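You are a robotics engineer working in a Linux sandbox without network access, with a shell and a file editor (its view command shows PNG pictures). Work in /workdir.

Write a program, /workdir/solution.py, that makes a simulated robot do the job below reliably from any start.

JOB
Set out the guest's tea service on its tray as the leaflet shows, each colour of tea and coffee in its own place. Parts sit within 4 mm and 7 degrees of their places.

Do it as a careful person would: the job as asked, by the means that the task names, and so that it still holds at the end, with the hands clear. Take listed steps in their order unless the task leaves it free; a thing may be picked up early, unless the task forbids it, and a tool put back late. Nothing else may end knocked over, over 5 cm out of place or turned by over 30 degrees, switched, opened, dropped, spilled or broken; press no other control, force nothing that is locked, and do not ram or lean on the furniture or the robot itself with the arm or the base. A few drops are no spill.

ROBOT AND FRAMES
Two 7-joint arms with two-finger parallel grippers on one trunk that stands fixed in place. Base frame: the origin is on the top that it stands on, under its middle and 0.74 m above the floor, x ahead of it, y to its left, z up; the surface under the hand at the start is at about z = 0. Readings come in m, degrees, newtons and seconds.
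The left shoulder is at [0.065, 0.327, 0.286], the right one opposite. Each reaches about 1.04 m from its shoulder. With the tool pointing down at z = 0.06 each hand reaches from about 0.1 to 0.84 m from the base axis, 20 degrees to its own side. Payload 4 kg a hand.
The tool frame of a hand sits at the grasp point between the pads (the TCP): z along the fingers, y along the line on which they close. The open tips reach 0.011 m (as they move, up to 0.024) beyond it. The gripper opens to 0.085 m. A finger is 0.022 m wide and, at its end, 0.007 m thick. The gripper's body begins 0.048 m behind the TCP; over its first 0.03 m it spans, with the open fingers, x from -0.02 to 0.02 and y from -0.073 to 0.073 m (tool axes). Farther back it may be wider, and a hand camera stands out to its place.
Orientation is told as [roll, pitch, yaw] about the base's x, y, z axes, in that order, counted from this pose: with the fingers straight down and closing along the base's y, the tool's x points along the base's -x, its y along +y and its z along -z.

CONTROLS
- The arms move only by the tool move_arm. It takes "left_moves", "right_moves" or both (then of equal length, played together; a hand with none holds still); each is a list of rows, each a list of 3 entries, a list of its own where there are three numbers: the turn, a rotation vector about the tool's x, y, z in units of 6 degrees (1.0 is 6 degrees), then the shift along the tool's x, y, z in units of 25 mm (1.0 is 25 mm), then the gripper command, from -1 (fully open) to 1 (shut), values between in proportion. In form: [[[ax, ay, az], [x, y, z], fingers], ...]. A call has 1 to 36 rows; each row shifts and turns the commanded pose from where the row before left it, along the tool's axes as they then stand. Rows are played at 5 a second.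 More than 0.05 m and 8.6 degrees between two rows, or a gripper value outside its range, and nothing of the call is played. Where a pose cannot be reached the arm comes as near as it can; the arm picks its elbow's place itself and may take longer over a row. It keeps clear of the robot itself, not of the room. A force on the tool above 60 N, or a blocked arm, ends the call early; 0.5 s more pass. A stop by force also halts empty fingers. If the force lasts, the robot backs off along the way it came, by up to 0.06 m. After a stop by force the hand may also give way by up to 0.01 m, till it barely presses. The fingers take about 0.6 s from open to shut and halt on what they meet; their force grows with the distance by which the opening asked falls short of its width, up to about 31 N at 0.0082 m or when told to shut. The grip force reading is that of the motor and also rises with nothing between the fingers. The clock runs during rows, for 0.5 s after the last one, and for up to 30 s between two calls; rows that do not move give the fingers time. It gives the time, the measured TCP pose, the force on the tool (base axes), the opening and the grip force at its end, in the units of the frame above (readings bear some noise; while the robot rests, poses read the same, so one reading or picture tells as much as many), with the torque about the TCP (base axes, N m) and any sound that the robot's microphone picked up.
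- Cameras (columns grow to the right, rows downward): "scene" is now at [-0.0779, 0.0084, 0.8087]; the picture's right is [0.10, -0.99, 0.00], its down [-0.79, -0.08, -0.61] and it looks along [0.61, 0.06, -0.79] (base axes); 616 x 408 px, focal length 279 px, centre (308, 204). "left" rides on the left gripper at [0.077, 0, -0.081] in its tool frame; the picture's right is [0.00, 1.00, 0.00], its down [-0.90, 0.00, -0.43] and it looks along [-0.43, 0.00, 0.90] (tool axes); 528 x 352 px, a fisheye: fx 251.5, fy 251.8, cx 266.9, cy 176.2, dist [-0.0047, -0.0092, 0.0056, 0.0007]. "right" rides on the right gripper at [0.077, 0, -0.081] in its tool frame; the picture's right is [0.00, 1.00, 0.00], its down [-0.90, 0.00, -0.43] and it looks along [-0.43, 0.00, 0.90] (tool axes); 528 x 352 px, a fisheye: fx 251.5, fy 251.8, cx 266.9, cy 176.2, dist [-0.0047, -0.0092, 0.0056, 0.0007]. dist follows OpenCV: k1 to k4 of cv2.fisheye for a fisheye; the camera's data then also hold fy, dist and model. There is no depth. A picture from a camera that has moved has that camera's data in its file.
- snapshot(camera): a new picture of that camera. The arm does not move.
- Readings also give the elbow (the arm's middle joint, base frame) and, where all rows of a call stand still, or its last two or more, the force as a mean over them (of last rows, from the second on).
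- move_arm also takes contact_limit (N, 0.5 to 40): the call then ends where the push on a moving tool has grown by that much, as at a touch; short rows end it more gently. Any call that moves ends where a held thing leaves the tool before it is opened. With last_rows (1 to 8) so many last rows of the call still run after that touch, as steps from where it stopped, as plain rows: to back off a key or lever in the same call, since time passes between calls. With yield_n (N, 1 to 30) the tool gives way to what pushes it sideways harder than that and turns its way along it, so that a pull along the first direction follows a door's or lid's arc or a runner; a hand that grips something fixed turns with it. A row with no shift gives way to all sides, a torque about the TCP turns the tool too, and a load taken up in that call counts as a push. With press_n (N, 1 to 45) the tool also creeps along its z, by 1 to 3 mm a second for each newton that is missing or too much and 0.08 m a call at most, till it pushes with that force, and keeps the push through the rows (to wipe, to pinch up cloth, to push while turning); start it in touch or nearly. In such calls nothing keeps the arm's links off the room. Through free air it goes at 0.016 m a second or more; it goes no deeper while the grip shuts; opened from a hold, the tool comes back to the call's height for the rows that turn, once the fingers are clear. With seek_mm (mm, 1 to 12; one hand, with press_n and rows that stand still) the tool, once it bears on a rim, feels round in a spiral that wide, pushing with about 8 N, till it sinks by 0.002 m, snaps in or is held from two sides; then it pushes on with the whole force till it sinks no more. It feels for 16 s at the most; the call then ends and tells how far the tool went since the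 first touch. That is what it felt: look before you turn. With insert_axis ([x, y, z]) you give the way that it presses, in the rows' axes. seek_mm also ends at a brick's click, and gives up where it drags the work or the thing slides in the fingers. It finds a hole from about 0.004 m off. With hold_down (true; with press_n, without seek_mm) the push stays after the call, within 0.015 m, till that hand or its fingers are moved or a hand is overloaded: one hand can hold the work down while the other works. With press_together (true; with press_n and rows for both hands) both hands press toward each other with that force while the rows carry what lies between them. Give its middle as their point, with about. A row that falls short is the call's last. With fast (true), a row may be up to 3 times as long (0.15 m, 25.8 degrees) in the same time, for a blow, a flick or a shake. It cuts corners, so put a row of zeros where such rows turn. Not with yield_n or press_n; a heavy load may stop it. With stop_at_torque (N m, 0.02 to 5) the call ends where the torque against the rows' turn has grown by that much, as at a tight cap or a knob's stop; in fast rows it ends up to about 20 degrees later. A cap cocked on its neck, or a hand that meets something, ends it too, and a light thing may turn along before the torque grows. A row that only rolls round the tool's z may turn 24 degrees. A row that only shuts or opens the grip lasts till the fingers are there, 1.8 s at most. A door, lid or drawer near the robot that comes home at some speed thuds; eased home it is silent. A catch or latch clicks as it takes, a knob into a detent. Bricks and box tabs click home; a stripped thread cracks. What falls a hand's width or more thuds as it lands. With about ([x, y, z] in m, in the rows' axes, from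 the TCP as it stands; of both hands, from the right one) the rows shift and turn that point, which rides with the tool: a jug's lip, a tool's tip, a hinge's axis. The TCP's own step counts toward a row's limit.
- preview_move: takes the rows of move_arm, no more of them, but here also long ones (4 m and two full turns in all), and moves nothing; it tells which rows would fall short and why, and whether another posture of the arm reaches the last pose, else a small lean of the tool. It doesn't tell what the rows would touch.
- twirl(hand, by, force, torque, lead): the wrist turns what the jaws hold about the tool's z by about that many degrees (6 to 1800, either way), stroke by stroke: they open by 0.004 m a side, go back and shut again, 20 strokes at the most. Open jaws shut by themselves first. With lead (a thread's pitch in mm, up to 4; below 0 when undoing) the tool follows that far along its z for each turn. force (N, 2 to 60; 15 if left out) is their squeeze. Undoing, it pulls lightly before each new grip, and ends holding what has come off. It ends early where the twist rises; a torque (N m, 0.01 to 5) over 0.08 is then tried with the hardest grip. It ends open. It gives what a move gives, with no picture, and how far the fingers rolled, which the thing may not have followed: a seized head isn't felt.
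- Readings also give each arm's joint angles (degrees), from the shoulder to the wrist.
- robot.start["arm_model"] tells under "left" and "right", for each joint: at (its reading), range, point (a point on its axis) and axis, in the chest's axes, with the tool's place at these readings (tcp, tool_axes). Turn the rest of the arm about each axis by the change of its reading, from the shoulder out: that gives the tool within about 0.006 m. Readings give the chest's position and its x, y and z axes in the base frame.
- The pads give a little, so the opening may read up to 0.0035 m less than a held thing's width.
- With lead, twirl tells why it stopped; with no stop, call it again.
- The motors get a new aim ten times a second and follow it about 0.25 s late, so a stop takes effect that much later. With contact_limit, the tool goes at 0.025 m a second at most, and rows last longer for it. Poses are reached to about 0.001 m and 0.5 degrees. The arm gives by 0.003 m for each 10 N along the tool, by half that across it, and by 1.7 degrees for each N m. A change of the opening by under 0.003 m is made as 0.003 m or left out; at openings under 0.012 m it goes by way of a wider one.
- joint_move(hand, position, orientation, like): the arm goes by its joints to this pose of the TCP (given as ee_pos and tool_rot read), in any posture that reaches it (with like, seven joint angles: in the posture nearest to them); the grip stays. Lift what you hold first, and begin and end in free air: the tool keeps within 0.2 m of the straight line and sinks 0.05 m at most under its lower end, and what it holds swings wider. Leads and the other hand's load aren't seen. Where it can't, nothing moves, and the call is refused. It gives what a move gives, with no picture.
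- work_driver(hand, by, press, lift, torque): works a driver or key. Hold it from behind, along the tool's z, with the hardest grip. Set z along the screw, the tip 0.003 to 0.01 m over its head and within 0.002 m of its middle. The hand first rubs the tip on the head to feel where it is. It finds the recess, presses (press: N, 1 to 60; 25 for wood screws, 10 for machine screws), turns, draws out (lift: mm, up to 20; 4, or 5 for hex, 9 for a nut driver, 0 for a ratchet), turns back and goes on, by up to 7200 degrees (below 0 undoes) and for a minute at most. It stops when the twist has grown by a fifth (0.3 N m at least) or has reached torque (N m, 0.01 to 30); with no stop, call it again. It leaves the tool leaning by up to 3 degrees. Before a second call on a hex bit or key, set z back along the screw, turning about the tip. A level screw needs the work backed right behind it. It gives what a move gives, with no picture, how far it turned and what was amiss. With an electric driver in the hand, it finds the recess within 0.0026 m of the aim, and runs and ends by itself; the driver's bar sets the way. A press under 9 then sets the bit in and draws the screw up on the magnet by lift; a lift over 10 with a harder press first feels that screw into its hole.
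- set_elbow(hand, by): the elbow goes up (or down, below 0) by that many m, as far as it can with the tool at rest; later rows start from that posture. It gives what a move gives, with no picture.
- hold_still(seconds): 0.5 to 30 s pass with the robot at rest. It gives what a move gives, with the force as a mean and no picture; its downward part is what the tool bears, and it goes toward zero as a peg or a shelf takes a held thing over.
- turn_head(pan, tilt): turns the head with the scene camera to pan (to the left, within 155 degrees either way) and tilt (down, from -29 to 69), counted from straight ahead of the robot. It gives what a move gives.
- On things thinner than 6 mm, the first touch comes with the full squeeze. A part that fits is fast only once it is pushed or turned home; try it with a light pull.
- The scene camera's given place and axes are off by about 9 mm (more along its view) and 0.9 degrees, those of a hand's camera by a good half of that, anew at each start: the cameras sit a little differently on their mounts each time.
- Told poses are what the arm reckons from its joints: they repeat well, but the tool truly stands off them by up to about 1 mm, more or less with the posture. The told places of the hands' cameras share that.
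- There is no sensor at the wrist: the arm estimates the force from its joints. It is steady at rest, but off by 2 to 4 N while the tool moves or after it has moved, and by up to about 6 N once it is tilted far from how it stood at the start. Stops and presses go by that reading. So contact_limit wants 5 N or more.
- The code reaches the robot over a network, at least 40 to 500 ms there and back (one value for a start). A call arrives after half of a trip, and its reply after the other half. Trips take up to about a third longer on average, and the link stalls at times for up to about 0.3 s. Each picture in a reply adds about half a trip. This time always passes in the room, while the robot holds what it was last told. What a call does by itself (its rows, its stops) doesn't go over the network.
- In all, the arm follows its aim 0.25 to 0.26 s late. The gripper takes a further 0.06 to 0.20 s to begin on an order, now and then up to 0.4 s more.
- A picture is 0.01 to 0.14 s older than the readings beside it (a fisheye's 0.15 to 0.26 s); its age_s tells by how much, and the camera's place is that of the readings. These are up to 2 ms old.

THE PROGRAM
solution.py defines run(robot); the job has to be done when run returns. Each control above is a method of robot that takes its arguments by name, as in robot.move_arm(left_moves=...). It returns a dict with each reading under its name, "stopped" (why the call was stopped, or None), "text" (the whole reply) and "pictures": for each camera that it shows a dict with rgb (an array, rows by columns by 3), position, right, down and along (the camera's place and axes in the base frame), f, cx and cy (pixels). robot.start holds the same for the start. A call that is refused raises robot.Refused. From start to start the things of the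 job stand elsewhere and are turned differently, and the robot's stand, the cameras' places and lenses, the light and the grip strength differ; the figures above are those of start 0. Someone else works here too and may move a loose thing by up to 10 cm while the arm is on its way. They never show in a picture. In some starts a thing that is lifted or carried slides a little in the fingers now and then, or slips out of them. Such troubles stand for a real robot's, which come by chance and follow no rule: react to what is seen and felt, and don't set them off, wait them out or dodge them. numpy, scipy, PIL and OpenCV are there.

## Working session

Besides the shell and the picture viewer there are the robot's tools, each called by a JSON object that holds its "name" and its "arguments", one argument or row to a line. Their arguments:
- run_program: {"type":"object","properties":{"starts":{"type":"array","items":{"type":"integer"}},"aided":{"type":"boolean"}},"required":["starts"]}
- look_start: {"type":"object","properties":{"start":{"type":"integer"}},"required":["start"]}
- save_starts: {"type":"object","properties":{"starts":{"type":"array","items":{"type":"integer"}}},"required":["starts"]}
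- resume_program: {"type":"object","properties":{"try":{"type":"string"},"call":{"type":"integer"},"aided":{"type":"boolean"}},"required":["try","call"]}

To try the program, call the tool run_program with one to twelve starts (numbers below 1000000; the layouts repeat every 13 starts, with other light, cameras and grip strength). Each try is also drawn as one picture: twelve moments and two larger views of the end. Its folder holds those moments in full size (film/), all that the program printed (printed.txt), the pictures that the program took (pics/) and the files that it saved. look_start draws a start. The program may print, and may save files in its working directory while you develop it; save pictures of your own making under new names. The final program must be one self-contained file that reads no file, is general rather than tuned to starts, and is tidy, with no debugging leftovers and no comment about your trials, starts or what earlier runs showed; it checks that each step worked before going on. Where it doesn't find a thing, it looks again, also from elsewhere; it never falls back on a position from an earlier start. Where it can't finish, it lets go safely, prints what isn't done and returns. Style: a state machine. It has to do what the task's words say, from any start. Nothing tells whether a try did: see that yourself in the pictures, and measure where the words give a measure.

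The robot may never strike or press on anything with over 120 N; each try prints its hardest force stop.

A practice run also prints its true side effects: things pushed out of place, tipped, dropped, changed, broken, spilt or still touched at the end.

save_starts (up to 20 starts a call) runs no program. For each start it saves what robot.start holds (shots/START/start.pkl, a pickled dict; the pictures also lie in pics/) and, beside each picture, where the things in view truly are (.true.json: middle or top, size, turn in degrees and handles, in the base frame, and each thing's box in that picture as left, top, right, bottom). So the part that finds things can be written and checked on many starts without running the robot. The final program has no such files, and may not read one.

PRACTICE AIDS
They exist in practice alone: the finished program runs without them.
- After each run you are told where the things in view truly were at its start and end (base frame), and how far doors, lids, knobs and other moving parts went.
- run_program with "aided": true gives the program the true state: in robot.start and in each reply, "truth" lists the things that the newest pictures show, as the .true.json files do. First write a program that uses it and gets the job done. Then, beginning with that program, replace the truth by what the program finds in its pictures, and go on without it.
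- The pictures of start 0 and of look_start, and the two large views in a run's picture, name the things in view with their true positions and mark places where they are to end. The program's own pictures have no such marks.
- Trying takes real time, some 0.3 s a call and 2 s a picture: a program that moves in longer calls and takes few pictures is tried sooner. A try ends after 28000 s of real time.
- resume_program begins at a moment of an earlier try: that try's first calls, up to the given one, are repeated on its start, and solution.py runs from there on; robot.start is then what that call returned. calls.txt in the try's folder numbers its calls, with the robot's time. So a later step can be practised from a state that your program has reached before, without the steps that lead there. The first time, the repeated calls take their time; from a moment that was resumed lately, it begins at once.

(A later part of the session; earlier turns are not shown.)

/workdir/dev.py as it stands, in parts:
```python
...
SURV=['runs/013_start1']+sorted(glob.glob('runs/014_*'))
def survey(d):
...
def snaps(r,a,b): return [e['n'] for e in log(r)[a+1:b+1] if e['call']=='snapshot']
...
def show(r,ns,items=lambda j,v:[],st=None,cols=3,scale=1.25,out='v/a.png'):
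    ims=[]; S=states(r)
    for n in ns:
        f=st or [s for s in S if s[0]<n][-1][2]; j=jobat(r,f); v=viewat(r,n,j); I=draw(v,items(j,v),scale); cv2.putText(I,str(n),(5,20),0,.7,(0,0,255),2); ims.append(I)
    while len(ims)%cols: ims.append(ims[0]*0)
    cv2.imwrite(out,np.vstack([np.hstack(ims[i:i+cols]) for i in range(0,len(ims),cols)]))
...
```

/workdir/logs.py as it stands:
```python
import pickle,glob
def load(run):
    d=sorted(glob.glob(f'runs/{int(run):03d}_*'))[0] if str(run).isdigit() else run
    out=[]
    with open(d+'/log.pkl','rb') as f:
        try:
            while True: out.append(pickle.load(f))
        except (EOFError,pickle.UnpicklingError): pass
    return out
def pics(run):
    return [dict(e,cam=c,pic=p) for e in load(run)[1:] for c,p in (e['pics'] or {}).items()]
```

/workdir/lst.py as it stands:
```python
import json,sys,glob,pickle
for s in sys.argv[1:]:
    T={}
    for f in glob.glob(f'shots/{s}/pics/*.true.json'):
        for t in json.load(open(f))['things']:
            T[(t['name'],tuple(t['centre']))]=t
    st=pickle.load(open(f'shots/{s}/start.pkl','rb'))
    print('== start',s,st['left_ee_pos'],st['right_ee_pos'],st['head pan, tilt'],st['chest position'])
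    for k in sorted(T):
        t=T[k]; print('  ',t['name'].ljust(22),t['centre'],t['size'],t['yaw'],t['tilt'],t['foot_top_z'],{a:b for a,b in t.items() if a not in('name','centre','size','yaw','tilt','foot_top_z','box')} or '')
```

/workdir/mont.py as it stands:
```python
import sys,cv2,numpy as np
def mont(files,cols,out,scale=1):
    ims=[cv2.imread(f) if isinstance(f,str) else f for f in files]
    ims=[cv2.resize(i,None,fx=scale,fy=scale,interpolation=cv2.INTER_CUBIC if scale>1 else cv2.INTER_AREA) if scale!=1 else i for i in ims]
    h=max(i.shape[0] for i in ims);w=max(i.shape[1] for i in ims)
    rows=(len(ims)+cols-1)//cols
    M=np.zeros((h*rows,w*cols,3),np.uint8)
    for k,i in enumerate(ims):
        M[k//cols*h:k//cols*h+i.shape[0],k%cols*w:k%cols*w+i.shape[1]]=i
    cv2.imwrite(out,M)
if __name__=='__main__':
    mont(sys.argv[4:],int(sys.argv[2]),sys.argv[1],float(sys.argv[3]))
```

```bash
cd /workdir && cat src/h_job.py
```

```text
# --------------------------------------------------------------------------- the job

SURVEY_SPOTS = [(-0.03, 0.28), (0.11, 0.34), (0.12, 0.0), (0.11, -0.37), (0.0, -0.27), (-0.17, -0.35)]
NUDGES = [(0, 0), (0, 0), (1.2, 0), (-1.2, 0), (0, 0.7), (0, -0.7), (2.5, 0), (-2.5, 0), (4, 0), (-4, 0)]
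HEADROOM = 10 * MM
EASY = 8.0


class State(Enum):
    FIND_TRAY = auto()
    SURVEY = auto()
    SEARCH = auto()
    STUDY = auto()
    CHOOSE = auto()
    DETOUR = auto()
    APPROACH = auto()
    GRASP = auto()
    CARRY = auto()
    AIM = auto()
    FOLLOW_TRAY = auto()
    SEAT = auto()
    RELEASE = auto()
    VERIFY = auto()
    RECOVER = auto()
    INSPECT = auto()
    FINISH = auto()
    DONE = auto()


class Job:
    """The state machine: each state is the method of its name, and returns the state that follows."""

    def __init__(self, robot):
        self.rig = Rig(robot)
        self.arms = [Arm(self.rig, side) for side in ("right", "left")]
        self.arm = None             # the arm in use; the other one is parked
        self.tray = self.table = None
        self.loose = []             # the parts that are not yet in place
        self.seated = {}            # the places that are filled, each with its part
        self.last_seen = []         # spots from which a part has gone
        self.subject = None         # the part that needs a closer look or a detour
        self.plan = None
        self.held = None            # the pose of the held part in the tool's frame
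        self.target = None          # the tool's pose that seats it
        self.misses = 0             # how often it has not gone in
        self.tries = Counter()

    def run(self):
        state = State.FIND_TRAY
        while state is not State.DONE:
            try:
                state = getattr(self, state.name.lower())()
            except Exception as trouble:
                print(f"{state.name.lower()}: {trouble}")
                state = State.RECOVER if self.may_try("recover", 30) else State.FINISH

    # ---- what is known

    def may_try(self, what, most):
        self.tries[what] += 1
        return self.tries[what] <= most

    def shapes(self, but=None):
        return [thing.shape for thing in [*self.loose, *self.seated.values()] if thing is not but]

    def around(self, point, but=None):
        """The shapes that may hide something at the point."""
        return [(solid, pose) for solid, pose in self.shapes(but) + self.table.holders
                if np.linalg.norm(pose(solid.middle) - point) < solid.reach + 0.11]

    def covers(self, thing):
        """The shapes that may hide the part."""
        return self.around(thing.middle, but=thing) + [(TRAY.walls, self.tray)] * self.table.on_tray(thing.middle)

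    def obstacles(self, but=None):
        return Obstacles(self.table.shapes + self.shapes(but), self.table.clutter)

    def open_places(self):
        return [place for place in LEAFLET_STEPS if place not in self.seated]

    def goals(self, place):
        return [place.on(self.tray) @ turned for turned in place.kind.turns]

    def spots(self, thing):
        return free_spots(thing, self.table, self.shapes(but=thing))

    def missing(self):
        kinds = Counter(place.kind for place in self.open_places()) - Counter(thing.kind for thing in self.loose)
        return list(kinds.elements())

    def lose(self, thing, where=None):
        self.loose.remove(thing)
        self.last_seen.append(thing.middle if where is None else where)

    def gone(self, thing, views):
        """Whether the views show that the part is no longer where it was."""
        others = self.covers(thing)
        if evidence(thing.kind, thing.pose, views, others)[2] < 0.6:
            return False
        fit = align(thing.kind.solid, thing.pose, views, (3, 3, 3, 0, 0, 0), (6, 3, 1.5), others)
        return merit(thing.kind, fit.pose, views, others) < 0.25

    def measure(self, thing, views, favour=0.06):
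        """The part as the views show it near where it was, or None; in doubt, a part at its place sits in it."""
        if self.table.on_tray(thing.middle):
            self.refit_tray(thing.middle, views, self.around(thing.middle))
        others, place = self.covers(thing), self.open_places()[0]
        seen = settle(thing.kind, thing.pose, views, self.table, others, (8, 4, 2.5, 1.5, 1.5))
        if thing.kind is place.kind and np.linalg.norm((thing.pose.p - place.on(self.tray).p)[:2]) < 0.015:
            seen = max([seen, *seated(place, self.tray, views, others, favour)], key=lambda fit: fit.merit)
        return seen if seen.merit > 0.32 else None

    def find(self, views, near=None):
        """Adds the missing parts that the views show; the next one may already sit in its place."""
        self.loose += detect(self.missing(), views, self.table, [*self.loose, *self.seated.values()], near)
        place = self.open_places()[0]
        if self.tries[place] and place.kind in self.missing():
            self.loose += seated(place, self.tray, views, self.around(place.on(self.tray).p) + [(TRAY.walls, self.tray)])

    def refit_tray(self, point, views, others):
        """Fits the tray to the views around a point; tells whether they show it there."""
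        fit = align(TRAY, self.tray, views, (3, 3, 0, 0, 0, 0.1), (5, 3, 1.5, 1.5), others, pivot=point, focus=point)
        if fit.support > 0.3:
            self.move_tray(fit.pose)
        return fit.support > 0.3

    def move_tray(self, pose):
        """Notes a new pose of the tray, and of everything that goes with it."""
        shift, self.tray = pose @ self.tray.inverse, pose
        if self.table:
            for thing in [*self.loose, *self.seated.values()]:
                if self.table.on_tray(thing.middle):
                    thing.pose = shift @ thing.pose
            if self.plan and self.plan.place:
                self.plan.goal = shift @ self.plan.goal
            self.table.tray = pose

    # ---- moving the empty hand

    def use(self, arm):
        if self.arm not in (None, arm):
            self.travel(self.arm.home)
        self.arm = arm

    def travel(self, goal):
        """Rises until the swing to above goal is clear, swings there and comes down."""
        arm = self.arm
        obstacles = self.obstacles() if self.table else Obstacles([], None)
        for height in (0.2, 0.25, 0.3, 0.35, 0.4):
            if arm.pose.p[2] < height - 0.01:
                arm.go(arm.raised(arm.aimed, height), pace=0.04, rest=0)
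            over = arm.raised(goal, height)
            sweep = arm.sweep(over)
            if sweep and all(obstacles.clear(hand(85), pose, 0.035) for pose in sweep):
                arm.swing(over)
                if arm.off(goal)[0] > 3 * MM:
                    arm.go(goal, pace=0.04, rest=2)
                return
        raise Trouble(f"there is no free way for the {arm.side} hand")

    def look_at(self, target, distance, sides):
        """Pictures of the target from each of the sides that the arm in use can reach."""
        views = []
        for side in sides:
            pose = viewpoint(self.arm, target, distance, side)
            if pose is not None:
                self.travel(pose)
                views.append(self.arm.look())
        return views

    def arm_for(self, point):
        return self.arms[int(point[1] > -0.02)]

    # ---- states: looking

    def find_tray(self):
        """Parks the arms, then finds the tray with the head's camera."""
        for arm in self.arms:
            arm.go(arm.raised(arm.aimed, 0.36))
            arm.swing(arm.home)
        for pan, spread in ((None, 20), (0, 20), (30, 180), (-25, 180)):
            if pan is not None:
                self.rig.call("turn_head", pan=pan, tilt=52)
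            view = View(self.rig.call("snapshot", camera="scene")["pictures"]["scene"])
            score, pose = seek_tray([view], level(0.53, 0.15, 0), (0.16, 0.55), spread)
            if score > 0.42:
                self.tray = align(TRAY, pose, [view], (30, 30, 0, 0, 0, 5)).pose
                return State.SURVEY
        print("The tray was not found.")
        return State.FINISH

    def survey_with(self, arm):
        """Pictures of the tray and of the arm's side of the table; on the first visit they calibrate its camera."""
        self.use(arm)
        outward = (self.tray.p - arm.chain.shoulder) * [1, 1, 0]
        middle = self.tray.p - unit(outward) * np.clip(np.linalg.norm(outward) - 0.62, 0, 0.12)
        views = of_tray = self.look_at(middle + EZ * 0.01, 0.28, (90, 180, 270))
        for spot in SURVEY_SPOTS:
            if self.arm_for(self.tray([*spot, 0])) is arm:
                views = views + self.look_at(self.tray([*spot, 0]), 0.32, (180,))
        if self.arm_for(self.tray.p + EY * 0.1) is arm:
            views = views + self.look_at(self.tray([-0.1, 0, 0.1]), 0.3, (180,))
        if of_tray and not arm.calibrated:
            mount, fit = calibrate(views, arm.mount, seek_tray(of_tray, self.tray, (0.05, 0.05), 6)[1])
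            if fit.support > 0.6:
                arm.mount, arm.cast, arm.calibrated = mount, colour_cast(of_tray, fit.pose), True
                self.move_tray(fit.pose)
            for view in views:
                view.cast = arm.cast
        return views if arm.calibrated else []

    def survey(self):
        """Looks over the whole table and finds the parts that are not yet in place."""
        if not self.may_try("survey", 5):
            return State.FINISH
        views = [view for arm in sorted(self.arms, key=lambda arm: arm is self.arm_for(self.tray.p + EY * 0.1))
                 for view in self.survey_with(arm)]
        if len(views) < 5:
            raise Trouble("the hand cameras do not show the tray")
        first = self.table is None
        if first:
            self.table = Table(self.tray, views)
        self.loose, self.last_seen = [], []
        self.find(views)
        if first:
            self.table.holders = [(HOLDER, thing.pose) for thing in self.loose if thing.kind.fold == 2]
            self.table.map_clutter(views, self.loose)
        return State.CHOOSE

    def search(self):
        """Looks again where something has gone from its spot."""
        spot = self.last_seen.pop() * [1, 1, 0]
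        self.use(self.arm_for(spot))
        views = self.look_at(spot, 0.28, (110, 250, 180))
        for thing in list(self.loose):
            if np.linalg.norm((thing.middle - spot)[:2]) < 0.13 and self.gone(thing, views):
                self.loose.remove(thing)
        self.find(views, near=spot)
        return State.CHOOSE

    def study(self):
        """Measures an awkward part, and what stands around it, from all sides."""
        thing = self.subject
        self.use(self.arm_for(thing.middle))
        views = self.look_at(thing.middle, 0.22, (60, 120, 180, 240, 300))
        seen = self.measure(thing, views)
        if seen is None:
            self.lose(thing)
        else:
            thing.pose, thing.studied = seen.pose, True
        return State.CHOOSE

    def inspect(self):
        """Looks over the finished tray; what has left its place is sought and set in again."""
        self.use(self.arm_for(self.tray.p))
        views = self.look_at(self.tray.p, 0.28, (110, 250, 180))
        for place, thing in list(self.seated.items()):
            if self.gone(thing, views):
                del self.seated[place]
                self.last_seen.append(thing.middle)
        return State.CHOOSE if self.open_places() and self.may_try("inspect", 2) else State.FINISH

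    # ---- states: planning

    def cheapest(self, choices, limit=np.inf):
        """The best plan among the choices: each a part, its goals, their place and an extra cost."""
        best = None
        for thing, goals, place, extra in choices:
            arms = {arm: extra + 0.5 * (arm is not self.arm) for arm in self.arms if arm.calibrated}
            if goals:
                best = plan_move(thing, goals, place, arms, self.obstacles(but=thing), best.cost if best else limit) or best
        return best

    def choose(self):
        """Plans the leaflet's next step."""
        if not self.open_places():
            return State.INSPECT
        place = self.open_places()[0]
        for thing in self.loose:
            if place.holds(thing, self.tray):
                self.loose.remove(thing)
                self.seated[place] = thing
                return State.CHOOSE
        if self.last_seen:
            return State.SEARCH
        things = [thing for thing in self.loose if thing.kind is place.kind]
        if not things:
            return State.SURVEY
        if not self.may_try(place, 20):
            return State.FINISH
        things = [thing for thing in self.loose if self.table.on_tray(thing.middle) and (
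            thing.kind is place.kind or np.linalg.norm(thing.middle - place.on(self.tray).p) < 0.07)] or things
        self.plan = self.cheapest([(thing, self.goals(place), place, 0) for thing in things
                                   if thing.kind is place.kind and not thing.fallen], EASY)
        if self.plan:
            return State.APPROACH
        self.subject = min(things, key=lambda thing: (thing.kind is place.kind, self.tries[thing], thing.pose.tilt))
        return State.DETOUR if self.subject.studied else State.STUDY

    def detour(self):
        """Plans for an awkward part: a harder move to its place, standing it on a free spot, or laying it anew."""
        thing, place = self.subject, self.open_places()[0]
        spots, fresh = self.spots(thing), self.may_try(thing, 1)
        choices = [(thing, standing_on(spots, thing.kind), None, 3 if fresh or thing.fallen else 30)]
        if thing.fallen:
            choices.append((thing, lying_on(spots, thing.kind), None, 8 if fresh else 30))
        elif thing.kind is place.kind:
            choices.append((thing, self.goals(place), place, 0))
        self.plan = self.cheapest(choices)
        if self.plan is None:
            thing.studied = False
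            if self.may_try("no way", 4):
                return State.CHOOSE
            print(f"No way was found to move the {thing.kind.name}.")
            return State.FINISH
        return State.APPROACH

    # ---- states: moving one part

    def approach(self):
        """Hovers over the part and measures it from two sides."""
        plan, arm, thing = self.plan, self.plan.arm, self.plan.thing
        self.use(arm)
        if arm.asked < FULL_OPEN:
            arm.open_to(FULL_OPEN)
        tool, obstacles = thing.pose @ plan.grip, self.obstacles()
        behind = tool.shifted(-tool.R[:, 2] * 0.045)
        for height in np.arange(tool.p[2] + 0.045, 0.3, 0.01):
            hovers = [arm.raised(pose, height) for pose in
                      [behind.shifted(tool.R[:, 1] * [1, 1, 0] * side) for side in (-0.04, 0.04, 0)] + [way_out(tool, height)]]
            if all(obstacles.clear(hand(85), pose, 0.015) and not obstacles.crowding(hand(85), pose) for pose in hovers):
                break
        self.travel(hovers[0])
        views = [arm.look()]
        arm.go(hovers[1], rest=2)
        views.append(arm.look())
        for other in list(self.loose):
            if other is not thing and np.linalg.norm(other.middle - thing.middle) < 0.17 and self.gone(other, views):
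                self.lose(other)
        seen = self.measure(thing, views)
        if seen is None:
            self.lose(thing)
        if self.last_seen:
            return State.CHOOSE
        moved = np.linalg.norm(seen.middle - thing.middle) > 7 * MM or angle_between(seen.pose.R[:, 2], thing.pose.R[:, 2]) > 8
        thing.pose = seen.pose
        if moved:
            return State.CHOOSE
        tool, arm.asked = thing.pose @ plan.grip, plan.taking * MM
        arm.go(arm.raised(way_out(tool, height), height), rest=0)
        arm.go(way_out(tool, tool.p[2] + 0.04), pace=0.02)
        return State.GRASP

    def grasp(self):
        """Comes down around the part, makes sure that it is still there, and closes the jaws."""
        plan, arm, thing = self.plan, self.arm, self.plan.thing
        hold, tool = thing.kind.hold, thing.pose @ plan.grip
        if arm.feel(tool.p + EZ * 3 * MM * hold.feel, 4 * MM) < 2 * MM and not self.gone(thing, [arm.look()]):
            if hold.feel:
                thing.pose = thing.pose.shifted(EZ * (arm.feel(tool.p - EZ * 4 * MM, 0.8 * MM, TOUCH - 1) - 3 * MM))
                tool = thing.pose @ plan.grip
                arm.go(tool)
            if arm.close_on(hold.width * MM, hold.squeeze * MM):
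                self.held = tool.shifted(tool.R @ (tool.inverse(arm.pose.p) * [1, 0, 1])).inverse @ thing.pose
                self.misses = 0
                return State.CARRY
            arm.open_to(plan.taking * MM)
        arm.go(way_out(arm.aimed, tool.p[2] + LIFT))
        self.lose(thing)
        return State.CHOOSE

    def carry(self):
        """Lifts the part a little, rights it if it leans, and brings it over its goal on a low way."""
        plan, arm, solid = self.plan, self.arm, self.plan.thing.kind.solid
        loads, obstacles = [(hand(round(arm.opening / MM)), Pose()), (solid, self.held)], self.obstacles(but=plan.thing)
        arm.go(arm.aimed.shifted(EZ * 0.012), pace=0.006, rest=0)
        part = arm.aimed @ self.held
        righted = arm.aimed.turned(unit(np.cross(part.R[:, 2], EZ)) * np.radians(part.tilt), part(solid.middle))
        if 5 < part.tilt < 35 and all(obstacles.clear(load, righted @ held, 2 * MM) for load, held in loads):
            arm.go(righted, rest=0)
        over = plan.goal.shifted(EZ * (plan.entry + HEADROOM)) @ self.held.inverse
        arm.go(*carrying_route(arm, over, obstacles, loads), pace=0.015, rest=2)
        return State.AIM

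    def aim(self):
        """Finds the tool's pose that puts the held part at its goal, from a picture of both."""
        plan, arm, thing = self.plan, self.arm, self.plan.thing
        if not arm.holding:
            raise Trouble(f"the {thing.kind.name} has slipped out")
        view = arm.look()
        before, self.held = self.held, in_hand(thing.kind, self.held, view, keen=self.misses == 1)
        if self.held.apart(before, thing.kind.solid.skin) > 5 * MM and self.may_try((thing, "slid"), 5):
            return self.replan(plan.place)
        others = self.around(plan.goal.p, but=thing) + [(thing.kind.solid, arm.pose @ self.held)]
        if plan.place and not self.refit_tray(plan.goal.p, [view], others) and self.may_try((plan.place, "tray"), 1):
            return State.FOLLOW_TRAY
        across, (along_pads, across_pads) = unit(arm.aimed.R[:, 1] * [1, 1, 0]), NUDGES[self.misses]
        self.target = plan.goal.shifted((np.cross(across, EZ) * along_pads + across * across_pads) * MM) @ self.held.inverse
        return State.SEAT

    def replan(self, place):
        """Plans anew for the part in the hand: to its place if the grip still allows that, else to a free spot."""
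        plan, thing = self.plan, self.plan.thing
        obstacles, spots = self.obstacles(but=thing), self.spots(thing)
        if place:
            choices = [(self.goals(place), place)]
        else:
            choices = [([plan.goal], None)]
        choices.append(([thing.pose] if thing.kind.fold == 2 else standing_on(spots, thing.kind), None))
        choices.append(([thing.pose] + (lying_on(spots, thing.kind) if thing.kind.lying else []), None))
        for goals, place in choices:
            changed = plan_put(plan, self.held, goals, place, obstacles)
            if changed:
                self.plan = changed
                return State.CARRY
        raise Trouble(f"there is nowhere to put the {thing.kind.name}")

    def follow_tray(self):
        """Looks for the tray from higher up, since it does not show where it stood."""
        arm, thing = self.arm, self.plan.thing
        arm.go(arm.raised(arm.aimed, arm.pose.p[2] + 0.12), rest=2)
        view = arm.look()
        fit = align(TRAY, seek_tray([view], self.tray, (0.11, 0.11), 30)[1], [view], (8, 8, 0, 0, 0, 3),
                    others=[(thing.kind.solid, arm.pose @ self.held)])
        if fit.support > 0.35 and fit.pose.apart(self.tray, TRAY.skin) > 4 * MM:
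            self.move_tray(fit.pose)
        return self.replan(self.plan.place)

    def seat(self):
        """Lowers the part until it touches, and checks by the height that it has gone in."""
        plan, arm, target = self.plan, self.arm, self.target
        over = target.shifted(EZ * (plan.entry + HEADROOM))
        beyond = 0 if plan.drop > MM else 4 * MM
        arm.go(over, pace=0.01)
        short = arm.feel(target.p - EZ * beyond, 1.2 * MM) - beyond
        if 2.5 * MM < short < plan.entry / 2:
            arm.feel(target.p - EZ * beyond, 1.2 * MM, 2 * TOUCH)
        if short < plan.entry / 2 or not arm.holding:
            return State.RELEASE
        arm.go(over, pace=0.008, rest=2)
        self.misses += 1
        if self.misses == len(NUDGES):
            raise Trouble(f"the {plan.thing.kind.name} does not go in")
        return State.AIM

    def release(self):
        """Lets go and backs off."""
        plan, arm = self.plan, self.arm
        arm.open_to(plan.leaving * MM, rest=3)
        self.held = None
        plan.thing.pose, plan.thing.studied = plan.goal.shifted(-EZ * plan.drop), False
        tool = arm.aimed
        arm.go(way_out(tool, tool.p[2] + 0.02), pace=0.008, rest=0)
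        arm.go(way_out(tool, tool.p[2] + 0.055), rest=0)
        arm.open_to(FULL_OPEN, rest=3)
        return State.VERIFY

    def verify(self):
        """Checks in a picture that the part has come to stand where it should."""
        plan, thing = self.plan, self.plan.thing
        seen = self.measure(thing, [self.arm.look()], favour=0.2)
        if seen and (plan.place is None or plan.place.holds(seen, self.tray)):
            thing.pose = seen.pose
            return State.CHOOSE
        self.subject = thing
        return State.STUDY

    # ---- states: when something has gone wrong, and the end

    def let_go(self):
        """Sets down what the hand still holds right where it is, and backs off."""
        arm = self.arm
        while arm.holding and arm.pose.p[2] > 0 and arm.feel(arm.aimed.p - EZ * 0.05, 2 * MM) < 2 * MM:
            pass
        self.lose(self.plan.thing, (arm.pose @ self.held).p)
        self.held = None
        arm.open_to(self.plan.taking * MM, rest=3)
        arm.go(arm.raised(arm.aimed, arm.pose.p[2] + LIFT), pace=0.015)

    def recover(self):
        """Puts back what is still in the hand; what has slipped out is sought where the hand stood."""
        if self.table is None:
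            return State.FIND_TRAY if self.may_try("start", 3) else State.FINISH
        if self.held is None:
            return State.CHOOSE
        if self.arm.holding and self.may_try((self.plan.thing, "put back"), 2):
            self.plan, self.misses = replace(self.plan, goal=self.plan.thing.pose, place=None), 0
            return self.replan(None)
        self.let_go()
        return State.CHOOSE

    def finish(self):
        """Frees and parks the hands, and tells what is not done."""
        for place in self.open_places():
            print(f"Not done: the {place.kind.name} is not in its place.")
        try:
            if self.held is not None:
                self.let_go()
            if self.arm is not None:
                self.travel(self.arm.home)
        except Trouble as trouble:
            print(f"finish: {trouble}")
        return State.DONE


def run(robot):
    Job(robot).run()
```

```bash
cd /workdir && cat dev.py e2.py e3.py dev.sh build.sh devser.py devwrap.py t2.py; nproc; free -g
```

```text
import pickle,sys,glob,os,json,time
exec(''.join(open(f).read() for f in sorted(glob.glob('src/*.py'))))
from logs import pics,load
from mont import mont
from geo import gam,hit
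np.set_printoptions(precision=4,suppress=True,linewidth=200)
def toolpose(s,h): return Pose(s[h+'_ee_pos'],Rotation.from_euler('xyz',s[h+'_tool_rot'],degrees=True).as_matrix()@DOWN)
exec(open('devser.py').read())
from types import SimpleNamespace as NS
def mkview(pic,st,h,mount=None,cast=np.zeros(2)):
    v=View(pic,NS(pose=toolpose(st,h),opening=st[h+'_opening'],cast=cast,mount=mount or _NOM,calibrated=mount is not None)); v.picture=pic; v.hand=h; return v
def mk(e,M=None):
    v=mkview(e['pic'],e['st'],e['cam'],M and Pose(*M[e['cam']])); v.tag=e['tag']; v.n=e['n']; return v
SURV=['runs/013_start1']+sorted(glob.glob('runs/014_*'))
def survey(d):
    "views, tray, truth of a survey run"
    P=[p for p in pics(d) if p['call']=='snapshot']
    T={}
    for e in load(d)[1:]:
        for t in e['st'].get('truth') or []: T[(t['name'],tuple(t['centre']))]=t
    c=d+'/cal2.pkl'
    if not os.path.exists(c):
        t=[t for t in T.values() if t['name']=='tea tray'][0]; M={}; TR={}
        for h in('right','left'):
            V=[mk(p) for p in P if p['cam']==h]; m,f=calibrate(V,_NOM,level(*t['centre'][:2],0,t['yaw']-90)); M[h]=(m.p,m.R); TR[h]=(f.pose.p,f.pose.R)
            print(d,h,round(f.support,2),((f.pose.p[:2]-t['centre'][:2])/MM).round(1),round(f.pose.yaw,2),m.p/MM)
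        pickle.dump((M,TR),open(c,'wb'))
    M,TR=pickle.load(open(c,'rb'))
    V=[mk(p,M) for p in P]; tray=Pose(*TR['left'])
    for h in M:
        c=colour_cast([v for v in V if v.hand==h and v.tag=='cal'],tray)
        for v in V:
            if v.hand==h: v.cast=c
    return V,tray,list(T.values())
def draw(v,items,scale=2,g=.7):
    I=cv2.resize(gam(v.picture['rgb'][:,:,::-1],g),None,fx=scale,fy=scale,interpolation=cv2.INTER_CUBIC)
    for S,P,*name in items:
        p,_=visible_outline(S,P,v)
        for q in (v.project(P(S.middle))[None] if 0 else v.project(p)): cv2.circle(I,tuple(((q+.5)*scale-.5).round().astype(int).tolist()),1,(0,0,255),-1)
        if name and len(p): cv2.putText(I,name[0],tuple((v.project(p).max(0)*scale).astype(int).tolist()),0,.4,(0,0,0))
    return I
def crop(v,S,P,size=200,dots=True):
    p,t=S.outline(P.inverse(v.eye)); px=v.project(P(p)); c=(px.min(0)+px.max(0))/2; h=(px.max(0)-px.min(0)).max()*.75; s=size/2/h
    im=cv2.warpAffine(gam(v.picture['rgb'][:,:,::-1]),np.array([[s,0,size/2-c[0]*s],[0,s,size/2-c[1]*s]]),(size,size),flags=cv2.INTER_CUBIC)
    if dots:
        for q in (px-c)*s+size/2: cv2.circle(im,tuple(int(round(a)) for a in q),1,(0,0,255),-1)
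    return im
def rundir(r): return sorted(glob.glob(f'runs/{int(r):03d}_*'))[0] if str(r).isdigit() else ('runs/'+r if not r.startswith('runs/') else r)
_LOGS={}
def log(r):
    d=rundir(r)
    if d not in _LOGS: _LOGS[d]=load(d)
    return _LOGS[d]
def states(r,name=''): return [(int(os.path.basename(f)[:4]),os.path.basename(f)[5:-4],f) for f in sorted(glob.glob(rundir(r)+f'/state/*{name}.pkl'))]
def jobat(r,path):
    L=log(r); n=int(os.path.basename(path)[:4])
    class Rb: start=dict(L[0]['start'])
    if 'arm_model' not in Rb.start: Rb.start['arm_model']=load(16)[0]['start']['arm_model']
    j=_restore(Job(Rb),path)
    if n: j.rig.readings.update(L[n]['st'])
    if int(rundir(r)[5:8])<18 and j.table:
        for a in j.arms: a.mount=Pose(*recal(r,j.tray)[a.side])
    return j
def viewat(r,n,j):
    e=log(r)[n]; h=e['kw']['camera']; a=[a for a in j.arms if a.side==h][0]
    return mkview(e['pics'][h],e['st'],h,a.mount,a.cast)
def snaps(r,a,b): return [e['n'] for e in log(r)[a+1:b+1] if e['call']=='snapshot']
def spans(r,name):
    out=[]
    for l in open(rundir(r)+'/trace.txt'):
        w=l.split(); a,b=map(int,w[0].split('-'))
        if w[3]==name: out.append((a,b,rundir(r)+f'/state/{a:04d}_{name}.pkl',l))
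    return out
def recal(r,tray):
    c=rundir(r)+'/cal2.pkl'
    if not os.path.exists(c):
        a,b,_,_=spans(r,'survey')[0]; M={}
        for h in('left','right'):
            V=[mkview(log(r)[n]['pics'][h],log(r)[n]['st'],h) for n in snaps(r,a,b) if log(r)[n]['kw']['camera']==h]
            m,f=calibrate(V,_NOM,tray); M[h]=(m.p,m.R); print('recal',r,h,f.support,f.pose.p-tray.p)
        pickle.dump(M,open(c,'wb'))
    return pickle.load(open(c,'rb'))
def show(r,ns,items=lambda j,v:[],st=None,cols=3,scale=1.25,out='v/a.png'):
    ims=[]; S=states(r)
    for n in ns:
        f=st or [s for s in S if s[0]<n][-1][2]; j=jobat(r,f); v=viewat(r,n,j); I=draw(v,items(j,v),scale); cv2.putText(I,str(n),(5,20),0,.7,(0,0,255),2); ims.append(I)
    while len(ims)%cols: ims.append(ims[0]*0)
    cv2.imwrite(out,np.vstack([np.hstack(ims[i:i+cols]) for i in range(0,len(ims),cols)]))
def planinfo(r,f):
    j=jobat(r,f); p=j.plan; th=p.thing; T=th.pose@p.grip; G=p.goal@p.grip
    d=lambda P:f'{P.p.round(3)} z{P.R[:,2].round(2)} x{P.R[:,0].round(2)}'
    print(os.path.basename(f),p.arm.side,'cost',round(p.cost,1),'open',p.taking,p.leaving,'place',bool(p.place),'\n  part',d(th.pose),'\n  goal',d(p.goal),'\n  tool',d(T),'\n  toolgoal',d(G),'\n  grip',(p.grip.p/MM).round(),p.grip.R[:,2].round(2),p.grip.R[:,1].round(2))

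def _job(robot,d,f):
    import gzip
    if 'arm_model' not in robot.start: robot.start['arm_model']=_pk.load(open('/workdir/runs/016_start0/log.pkl','rb'))['start']['arm_model']
    j=_restore(Job(robot),f'/workdir/runs/{d}/state/{f}.pkl')
    if int(d[:3])<18:
        M=_pk.load(open(f'/workdir/runs/{d}/cal2.pkl','rb'))
        for a in j.arms: a.mount=Pose(*M[a.side])
    return j
def run(robot):
    j=_job(robot,'017_start20','0078_aim'); arm=j.arm
    for off in((0,0),(2,1.5),(-3,-1.5),(0,2.5),(3.5,0)):
        j.aim(); t0=j.target; T=t0.shifted(np.array([*off,0])*MM); over=T.shifted(EZ*(j.plan.entry+HEADROOM))
        arm.go(over,pace=.01); short=arm.feel(T.p-EZ*4*MM,1.2*MM)-4*MM
        print('off',off,'short',round(short/MM,1),((arm.pose.p-t0.p)/MM).round(1))
        if short>5*MM:
            c=j.rig.readings['clock']
            r=j.rig.call('move_arm',left_moves=[[STILL,STILL,arm.grip]]*2,press_n=8,seek_mm=4)
            print([l for l in r['text'].split('\n') if not l.startswith(('left_','right_','chest','head'))],r['stopped'],'dt',round(r['clock']-c,1),((arm.pose.p-t0.p)/MM).round(1),arm.reading('contact_force'),np.degrees(turn_of(arm.pose.R@T.R.T)).round(1))
            arm.aimed=arm.pose
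        arm.go(arm.aimed.at_height(over.p[2]),pace=.008,rest=2); print('after',((arm.pose.p-arm.aimed.p)/MM).round(1))
        arm.go(t0.at_height(over.p[2]),rest=2)

_op=Job.open_places
Job.open_places=lambda self:[p for p in _op(self) if not self.loose and not self.seated or LEAFLET_STEPS.index(p)>=15]
#!/bin/bash
cd /workdir; ./build.sh devser.py "$@" devwrap.py && python -c "import solution" && echo built
#!/bin/bash
cat src/*.py "$@" > solution.py

# ---- dev state (de)serialisation
import pickle as _pk, os as _os
_NAMED={id(v):k for k,v in list(globals().items()) if isinstance(v,(Kind,Solid,Hold))}
_g=unit(np.array([-0.4305,0,0.9026])); _NOM=Pose([.077,0,-.0815],np.array([[0,1,0],np.cross(_g,[0,1,0]),_g]).T)
def _flat(o,memo):
    if id(o) in _NAMED: return ('@name',_NAMED[id(o)])
    if isinstance(o,Place): return ('@place',LEAFLET_STEPS.index(o))
    if isinstance(o,Arm): return ('@arm',o.side)
    if isinstance(o,State): return ('@state',o.name)
    if isinstance(o,(Rig,View,Table)): return None
    if isinstance(o,Counter): return ('@counter',[(_flat(k,memo),v) for k,v in o.items()])
    if isinstance(o,dict): return ('@dict',[(_flat(k,memo),_flat(v,memo)) for k,v in o.items()])
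    if isinstance(o,(list,tuple,set)): return ('@'+type(o).__name__,[_flat(x,memo) for x in o])
    if type(o).__name__ in globals() and hasattr(o,'__dict__'):
        if id(o) in memo: return ('@ref',id(o))
        memo[id(o)]=o; return ('@obj',type(o).__name__,id(o),{k:_flat(v,memo) for k,v in o.__dict__.items()})
    return o
def _un(o,memo,arms):
    if not isinstance(o,tuple): return o
    u=lambda x:_un(x,memo,arms); t=o[0]
    if t=='@name': return globals()[o[1]]
    if t=='@place': return LEAFLET_STEPS[o[1]]
    if t=='@arm': return arms[o[1]]
    if t=='@state': return State[o[1]]
    if t=='@counter': return Counter({u(k):v for k,v in o[1]})
    if t=='@dict': return {u(k):u(v) for k,v in o[1]}
    if t in('@list','@tuple','@set'): return {'@list':list,'@tuple':tuple,'@set':set}[t](u(x) for x in o[1])
    if t=='@ref': return memo[o[1]]
    c=globals()[o[1]]; x=memo[o[2]]=c.__new__(c); x.__dict__.update({k:u(v) for k,v in o[3].items()}); return x
def _save(job,name):
    _os.makedirs('state',exist_ok=True); memo={}
    d=dict(job={k:_flat(v,memo) for k,v in job.__dict__.items()},arms={a.side:(a.mount and (a.mount.p,a.mount.R,a.calibrated),a.cast,a.asked,a.aimed.p,a.aimed.R) for a in job.arms},
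           table=job.table and {k:_flat(v,memo) for k,v in job.table.__dict__.items() if k!='cells'})
    import gzip
    with gzip.open(f'state/{REC.n:04d}_{name}.pkl','wb',1) as f: _pk.dump(d,f)
def _restore(job,path):
    import gzip
    d=_pk.load(gzip.open(path,'rb')); arms={a.side:a for a in job.arms}; memo={}; rig=job.rig
    for k,v in d['job'].items(): setattr(job,k,_un(v,memo,arms))
    job.rig=rig
    for s,v in d["arms"].items():
        arms[s].mount,arms[s].cast,arms[s].asked=v[:3]
        if len(v)>3: arms[s].aimed=Pose(*v[3:])
        m=v[0]
        if isinstance(m,tuple): arms[s].mount,arms[s].calibrated=Pose(*m[:2]),m[2]
        elif m is not None: arms[s].mount,arms[s].calibrated=_NOM@Pose(m[:3]+[0,0,0],turn(m[3:])),bool(np.any(m))
    if d['table']:
        t=job.table=Table.__new__(Table); t.__dict__.update({k:_un(v,memo,arms) for k,v in d['table'].items()})
        t.cells=t.frame(np.array(list(np.ndindex(*t.size,1)))*CELL)
    return job

# ---- dev wrapper
import pickle as _pk, time as _tm, traceback as _tb
class _Rec:
    def __init__(s,r):
        s.r=r; s.start=r.start; s.Refused=r.Refused; s.log=[]; s.st=dict(r.start); s.tag=''; s.n=0; s.f=open('log.pkl','wb')
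        _pk.dump(dict(start=r.start),s.f)
    def __getattr__(s,name):
        def f(**kw):
            rep=getattr(s.r,name)(**kw); s.n+=1; s.st.update(rep)
            pics=rep.get('pictures') if name=='snapshot' else None
            _pk.dump(dict(n=s.n,call=name,kw=kw,tag=s.tag,pics=pics,stopped=rep.get('stopped'),text=rep.get('text'),st={k:v for k,v in s.st.items() if k not in('pictures','arm_model','text')}),s.f); s.f.flush()
            return rep
        return f
def _wrap(name):
    f=getattr(Job,name)
    def g(self,*a,**k):
        pl=self.plan; REC.tag=name+(':'+pl.thing.kind.name if pl else ''); n0=REC.n; t0=_tm.process_time()
        _save(self,name); out='!'
        try:
            r=f(self,*a,**k); out=r.name; return r
        except Trouble as t: out='TROUBLE '+str(t); raise
        except Exception as t: out='CRASH '+repr(t); _tb.print_exc(); raise
        finally:
            pl=self.plan; x=''
            if name=='choose' and pl and out=='APPROACH': x=f'{pl.thing.kind.name} {pl.arm.side} cost {pl.cost:.1f} at {pl.thing.middle.round(3)} tilt {pl.thing.pose.tilt:.0f} lean {angle_between((pl.thing.pose@pl.grip).R[:,2],-EZ):.0f},{angle_between((pl.goal@pl.grip).R[:,2],-EZ):.0f} {"" if pl.place else "STAGE"}'
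            if name in('survey','search'): x=str([k.name for k in self.missing()])
            with open('trace.txt','a') as o: o.write(f'{n0}-{REC.n} t{REC.st["clock"]:.0f} cpu{_tm.process_time()-t0:.0f} {name} -> {out} {x}\n')
    setattr(Job,name,g)
for _s in State:
    if _s is not State.DONE: _wrap(_s.name.lower())
_run=run
def run(robot):
    global REC
    np.set_printoptions(precision=4,suppress=True,linewidth=200)
    REC=_Rec(robot); t=_tm.time()
    try: _run(REC)
    finally: print('real s',round(_tm.time()-t),'cpu',round(_tm.process_time()),'calls',REC.n,'clock',REC.st['clock'])
from dev import *
from multiprocessing import Pool
ALL=[LOWER,UPPER,BREAKFAST,MINT,CAMOMILE,BERRY,MILK,MILK,TEAL,TEAL,GOLD,GOLD,WELCOME,WATER,WATER,PLATE,PLATE,COFFEE_CUP,COFFEE_CUP]
def job(d):
    cv2.setNumThreads(1)
    V,tray,T=survey(d); t0=time.time(); o=''
    tb=Table(tray,[v for v in V if v.tag!='cal']); t1=time.time()
    F=detect(ALL,V,tb,[]); w=list(ALL)
    for f in F: w.remove(f.kind)
    tb.map_clutter(V,F)
    o+=f"{d[-7:]} {t1-t0:.1f}+{time.time()-t1:.1f}s missing {[k.name for k in w]} mats {[(m.pieces[0].half[:2]*2).round(3).tolist() for m,p in tb.mats]}\n"
    R=[]
    for f in F:
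        t=min(T,key=lambda t:np.linalg.norm(f.middle-t['centre'])); e=np.linalg.norm(f.middle-t['centre'])/MM
        R.append((f.kind.name,f.merit))
        if f.pose.tilt>0 or 3.5<e<20 or(e>=20 and f.kind not in(MILK,TEAL)) or (f.kind.fold and abs(wrap(f.pose.yaw-t['yaw'],360/f.kind.fold))>4): o+=f"    {f.kind.name} {f.middle.round(3)} tilt {f.pose.tilt:.0f} yaw {f.pose.yaw:.0f} m {f.merit:.2f}"+(f" | err {e:.1f} tilt {t['tilt']} yaw {t['yaw']}\n" if e<20 else "\n")
    false=[(g.kind.name,g.merit) for g in [] if not any(overlap(g,f) for f in F)]
    M=np.full(tb.size+(3,),40,np.uint8); M[tb.top]=(150,190,210); M[tb.under(tb.mats,0)]=(200,150,100); M[tb.under([(TRAY,tray)],0)]=(40,60,100); M[tb.behind_leaflet]=230; M[tb.index(tb.clutter)]=(0,0,255)
    M[tb.under([f.shape for f in F],0)]=(0,160,0)
    pickle.dump([(ALL.index(f.kind),f.pose.p,f.pose.R) for f in F],open(d+'/found.pkl','wb'))
    return o,R,false,M[::-1,::-1].copy()
if __name__=='__main__':
    with Pool(2) as p: res=p.map(job,[SURV[int(i)] for i in sys.argv[1:]] or SURV,1)
    print(''.join(r[0] for r in res))
    for n in dict.fromkeys(k.name for k in ALL):
        a=np.array([x[1] for r in res for x in r[1] if x[0]==n]); b=sorted([x[1] for r in res for x in r[2] if x[0]==n])[-3:]
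        if len(a): print(n.ljust(14),np.percentile(a,[0,10,50]).round(2),'false',np.array(b).round(2).tolist())
    mont([r[3] for r in res],3,'v/a.png')
2
               total        used        free      shared  buff/cache   available
Mem:               3           0           3           0           0           3
Swap:              0           0           0
```

```bash
cd /workdir && python lst.py 10 2>&1 | head -40; python - <<'E'
from dev import *
for d in SURV:
    V,tray,T=survey(d)
    print(d[-7:],'tray',tray.p.round(3))
    for t in T:
        if not any(w in t['name'] for w in('tea ','divider','capsule','card','bottle','saucer','coffee cup','tray','carton')): print('   ',t['name'],np.round(t['centre'],3),t.get('size'),t.get('yaw'),t.get('tilt'))
E
```

```text
== start 10 [0.3606, 0.5108, 0.3303] [0.4998, -0.335, 0.2445] [20.1, 58.1] [0.0, 0.0, 0.2859]
   berry tea carton       [0.548, 0.835, 0.034] [0.038, 0.038, 0.05] 90.0 0 [0.009, 0.059] 
   breakfast tea carton   [0.533, 0.749, 0.034] [0.038, 0.038, 0.05] 95.0 0 [0.009, 0.059] 
   camomile tea carton    [0.548, 0.691, 0.034] [0.038, 0.038, 0.05] 90.0 0 [0.009, 0.059] 
   coffee capsule         [0.613, 0.763, 0.023] [0.036, 0.036, 0.028] 90.0 0 [0.009, 0.037] 
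   coffee capsule         [0.677, 0.702, 0.023] [0.036, 0.036, 0.028] 160.0 0 [0.009, 0.037] 
   coffee cup             [0.699, 0.225, 0.037] [0.074, 0.057, 0.056] -143.0 0 [0.009, 0.065] 
   coffee cup             [0.725, 0.016, 0.022] [0.074, 0.057, 0.056] -148.0 86 [-0.024, 0.069] 
   lower divider          [0.42, 0.723, 0.025] [0.097, 0.003, 0.032] 90.0 0 [0.009, 0.041] 
   mint tea carton        [0.467, 0.866, 0.034] [0.038, 0.038, 0.05] -53.0 0 [0.009, 0.059] 
   saucer                 [0.448, 0.115, 0.019] [0.104, 0.104, 0.02] 90.0 0 [0.009, 0.029] 
   saucer                 [0.574, 0.115, 0.019] [0.104, 0.104, 0.02] 90.0 0 [0.009, 0.029] 
   small water bottle     [0.307, 0.194, 0.066] [0.05, 0.05, 0.132] 48.0 0 [0.0, 0.132] 
   small water bottle     [0.51, 0.237, 0.075] [0.05, 0.05, 0.132] 90.0 0 [0.009, 0.141] 
   tea tray               [0.53, 0.465, 0.017] [0.34, 0.26, 0.034] 90.0 0 [0.0, 0.034] 
   upper divider          [0.48, 0.723, 0.029] [0.097, 0.003, 0.04] 90.0 0 [0.009, 0.049] 
   welcome card           [0.59, 0.232, 0.052] [0.06, 0.004, 0.085] 90.0 0 [0.009, 0.094] 
runs/013_start1 right 0.94 [0.8 0.6] -0.59 [ 80.3813   4.1322 -91.3327]
runs/013_start1 left 0.95 [-0.  -0.5] -0.03 [ 76.3687  -1.5579 -76.3605]
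_start1 tray [0.53  0.365 0.   ]
runs/014_start13 right 0.95 [-0.1  0.8] 0.03 [ 80.6466  -0.3567 -87.5101]
runs/014_start13 left 0.96 [-0.2  0.2] 0.09 [ 76.254   -0.233  -87.8278]
start13 tray [0.53  0.065 0.   ]
runs/014_start15 right 0.93 [-0.1 -0.5] -0.12 [ 73.8142  -2.5978 -80.0677]
runs/014_start15 left 0.94 [-0.3 -0. ] -0.01 [ 77.4702  -1.8992 -81.0617]
start15 tray [0.53  0.315 0.   ]
runs/014_start17 right 0.93 [ 1.1 -0.3] -0.05 [ 76.2946   3.3647 -87.4841]
runs/014_start17 left 0.92 [-0.6 -0.2] -0.05 [ 74.905    0.4249 -83.6985]
start17 tray [0.529 0.315 0.   ]
runs/014_start18 right 0.91 [ 0.2 -0.6] -0.09 [ 77.5071  -2.5986 -76.1556]
runs/014_start18 left 0.95 [0.  0.1] 0.03 [ 73.3881  -0.6384 -83.3178]
start18 tray [0.53  0.315 0.   ]
runs/014_start19 right 0.95 [-0.3 -1. ] -0.33 [ 79.1817  -0.8513 -71.9322]
runs/014_start19 left 0.94 [-0.1 -0. ] 0.03 [ 76.0622  -5.224  -78.8331]
start19 tray [0.53  0.465 0.   ]
runs/014_start21 right 0.93 [ 2.3 -0.9] -0.08 [ 71.4143   9.1541 -82.3223]
runs/014_start21 left 0.94 [ 0.4 -0.6] 0.38 [ 76.8412  -3.2682 -75.2993]
start21 tray [0.523 0.451 0.   ]
runs/014_start22 right 0.96 [-0.9 -0.4] -0.08 [ 64.867    0.1685 -73.0669]
runs/014_start22 left 0.92 [-0.4  0.4] -0.04 [ 75.1718   0.8333 -85.957 ]
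start22 tray [0.53  0.465 0.   ]
runs/014_start23 right 0.97 [ 0.4 -0.1] 0.01 [ 72.936   -6.8152 -81.9516]
runs/014_start23 left 0.95 [ 0.2 -0.5] -0.04 [ 79.3252  -0.0419 -84.1691]
start23 tray [0.53  0.465 0.   ]
runs/014_start24 right 0.94 [-1.1 -0.2] -0.0 [ 77.6215  -2.4562 -87.6276]
runs/014_start24 left 0.96 [0.2 0.3] 0.02 [ 76.8814   1.8329 -77.5101]
start24 tray [ 0.53  -0.035  0.   ]
runs/014_start25 right 0.94 [ 1.1 -0.2] -0.32 [ 72.9934   0.0105 -77.7494]
runs/014_start25 left 0.95 [-1.1 -0.2] -0.02 [ 75.3243   0.8008 -87.248 ]
start25 tray [0.529 0.365 0.   ]
```

```bash
cd /workdir && cat runs/019_start10/trace.txt | tail -32; python - <<'E'
from dev import *
r='019_start10'
print(snaps(r,100,135))
show(r,snaps(r,100,120)[:6],cols=3,scale=1.2)
E
```

```text
318-318 t926 cpu0 choose -> SEARCH 
318-326 t958 cpu8 search -> CHOOSE ['cup']
326-326 t958 cpu0 choose -> SURVEY 
326-354 t1034 cpu10 survey -> CHOOSE []
354-354 t1034 cpu0 choose -> STUDY 
354-364 t1058 cpu0 study -> CHOOSE 
364-364 t1058 cpu0 choose -> DETOUR 
364-364 t1058 cpu4 detour -> APPROACH 
364-373 t1083 cpu0 approach -> GRASP 
373-375 t1087 cpu0 grasp -> CHOOSE 
375-375 t1087 cpu0 choose -> SEARCH 
375-383 t1110 cpu8 search -> CHOOSE []
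383-383 t1110 cpu2 choose -> APPROACH cup left cost 3.8 at [ 0.684 -0.14   0.034] tilt 8 lean 23,20 
383-388 t1134 cpu0 approach -> CHOOSE 
388-388 t1134 cpu0 choose -> SEARCH 
388-396 t1165 cpu8 search -> CHOOSE ['cup']
396-396 t1165 cpu0 choose -> SURVEY 
396-424 t1240 cpu9 survey -> CHOOSE []
424-424 t1240 cpu0 choose -> STUDY 
424-434 t1265 cpu0 study -> CHOOSE 
434-434 t1265 cpu0 choose -> DETOUR 
434-434 t1265 cpu3 detour -> APPROACH 
434-443 t1290 cpu0 approach -> GRASP 
443-445 t1294 cpu0 grasp -> CHOOSE 
445-445 t1294 cpu0 choose -> SEARCH 
445-453 t1317 cpu8 search -> CHOOSE []
453-453 t1317 cpu1 choose -> APPROACH cup left cost 2.5 at [ 0.679 -0.143  0.028] tilt 0 lean 20,20 
453-458 t1341 cpu0 approach -> CHOOSE 
458-458 t1341 cpu0 choose -> SEARCH 
458-466 t1373 cpu8 search -> CHOOSE []
466-466 t1373 cpu0 choose -> FINISH 
466-467 t1384 cpu0 finish -> DONE 
[102, 105, 107, 109, 111, 113, 116, 118, 125, 127, 129, 133, 135]
```

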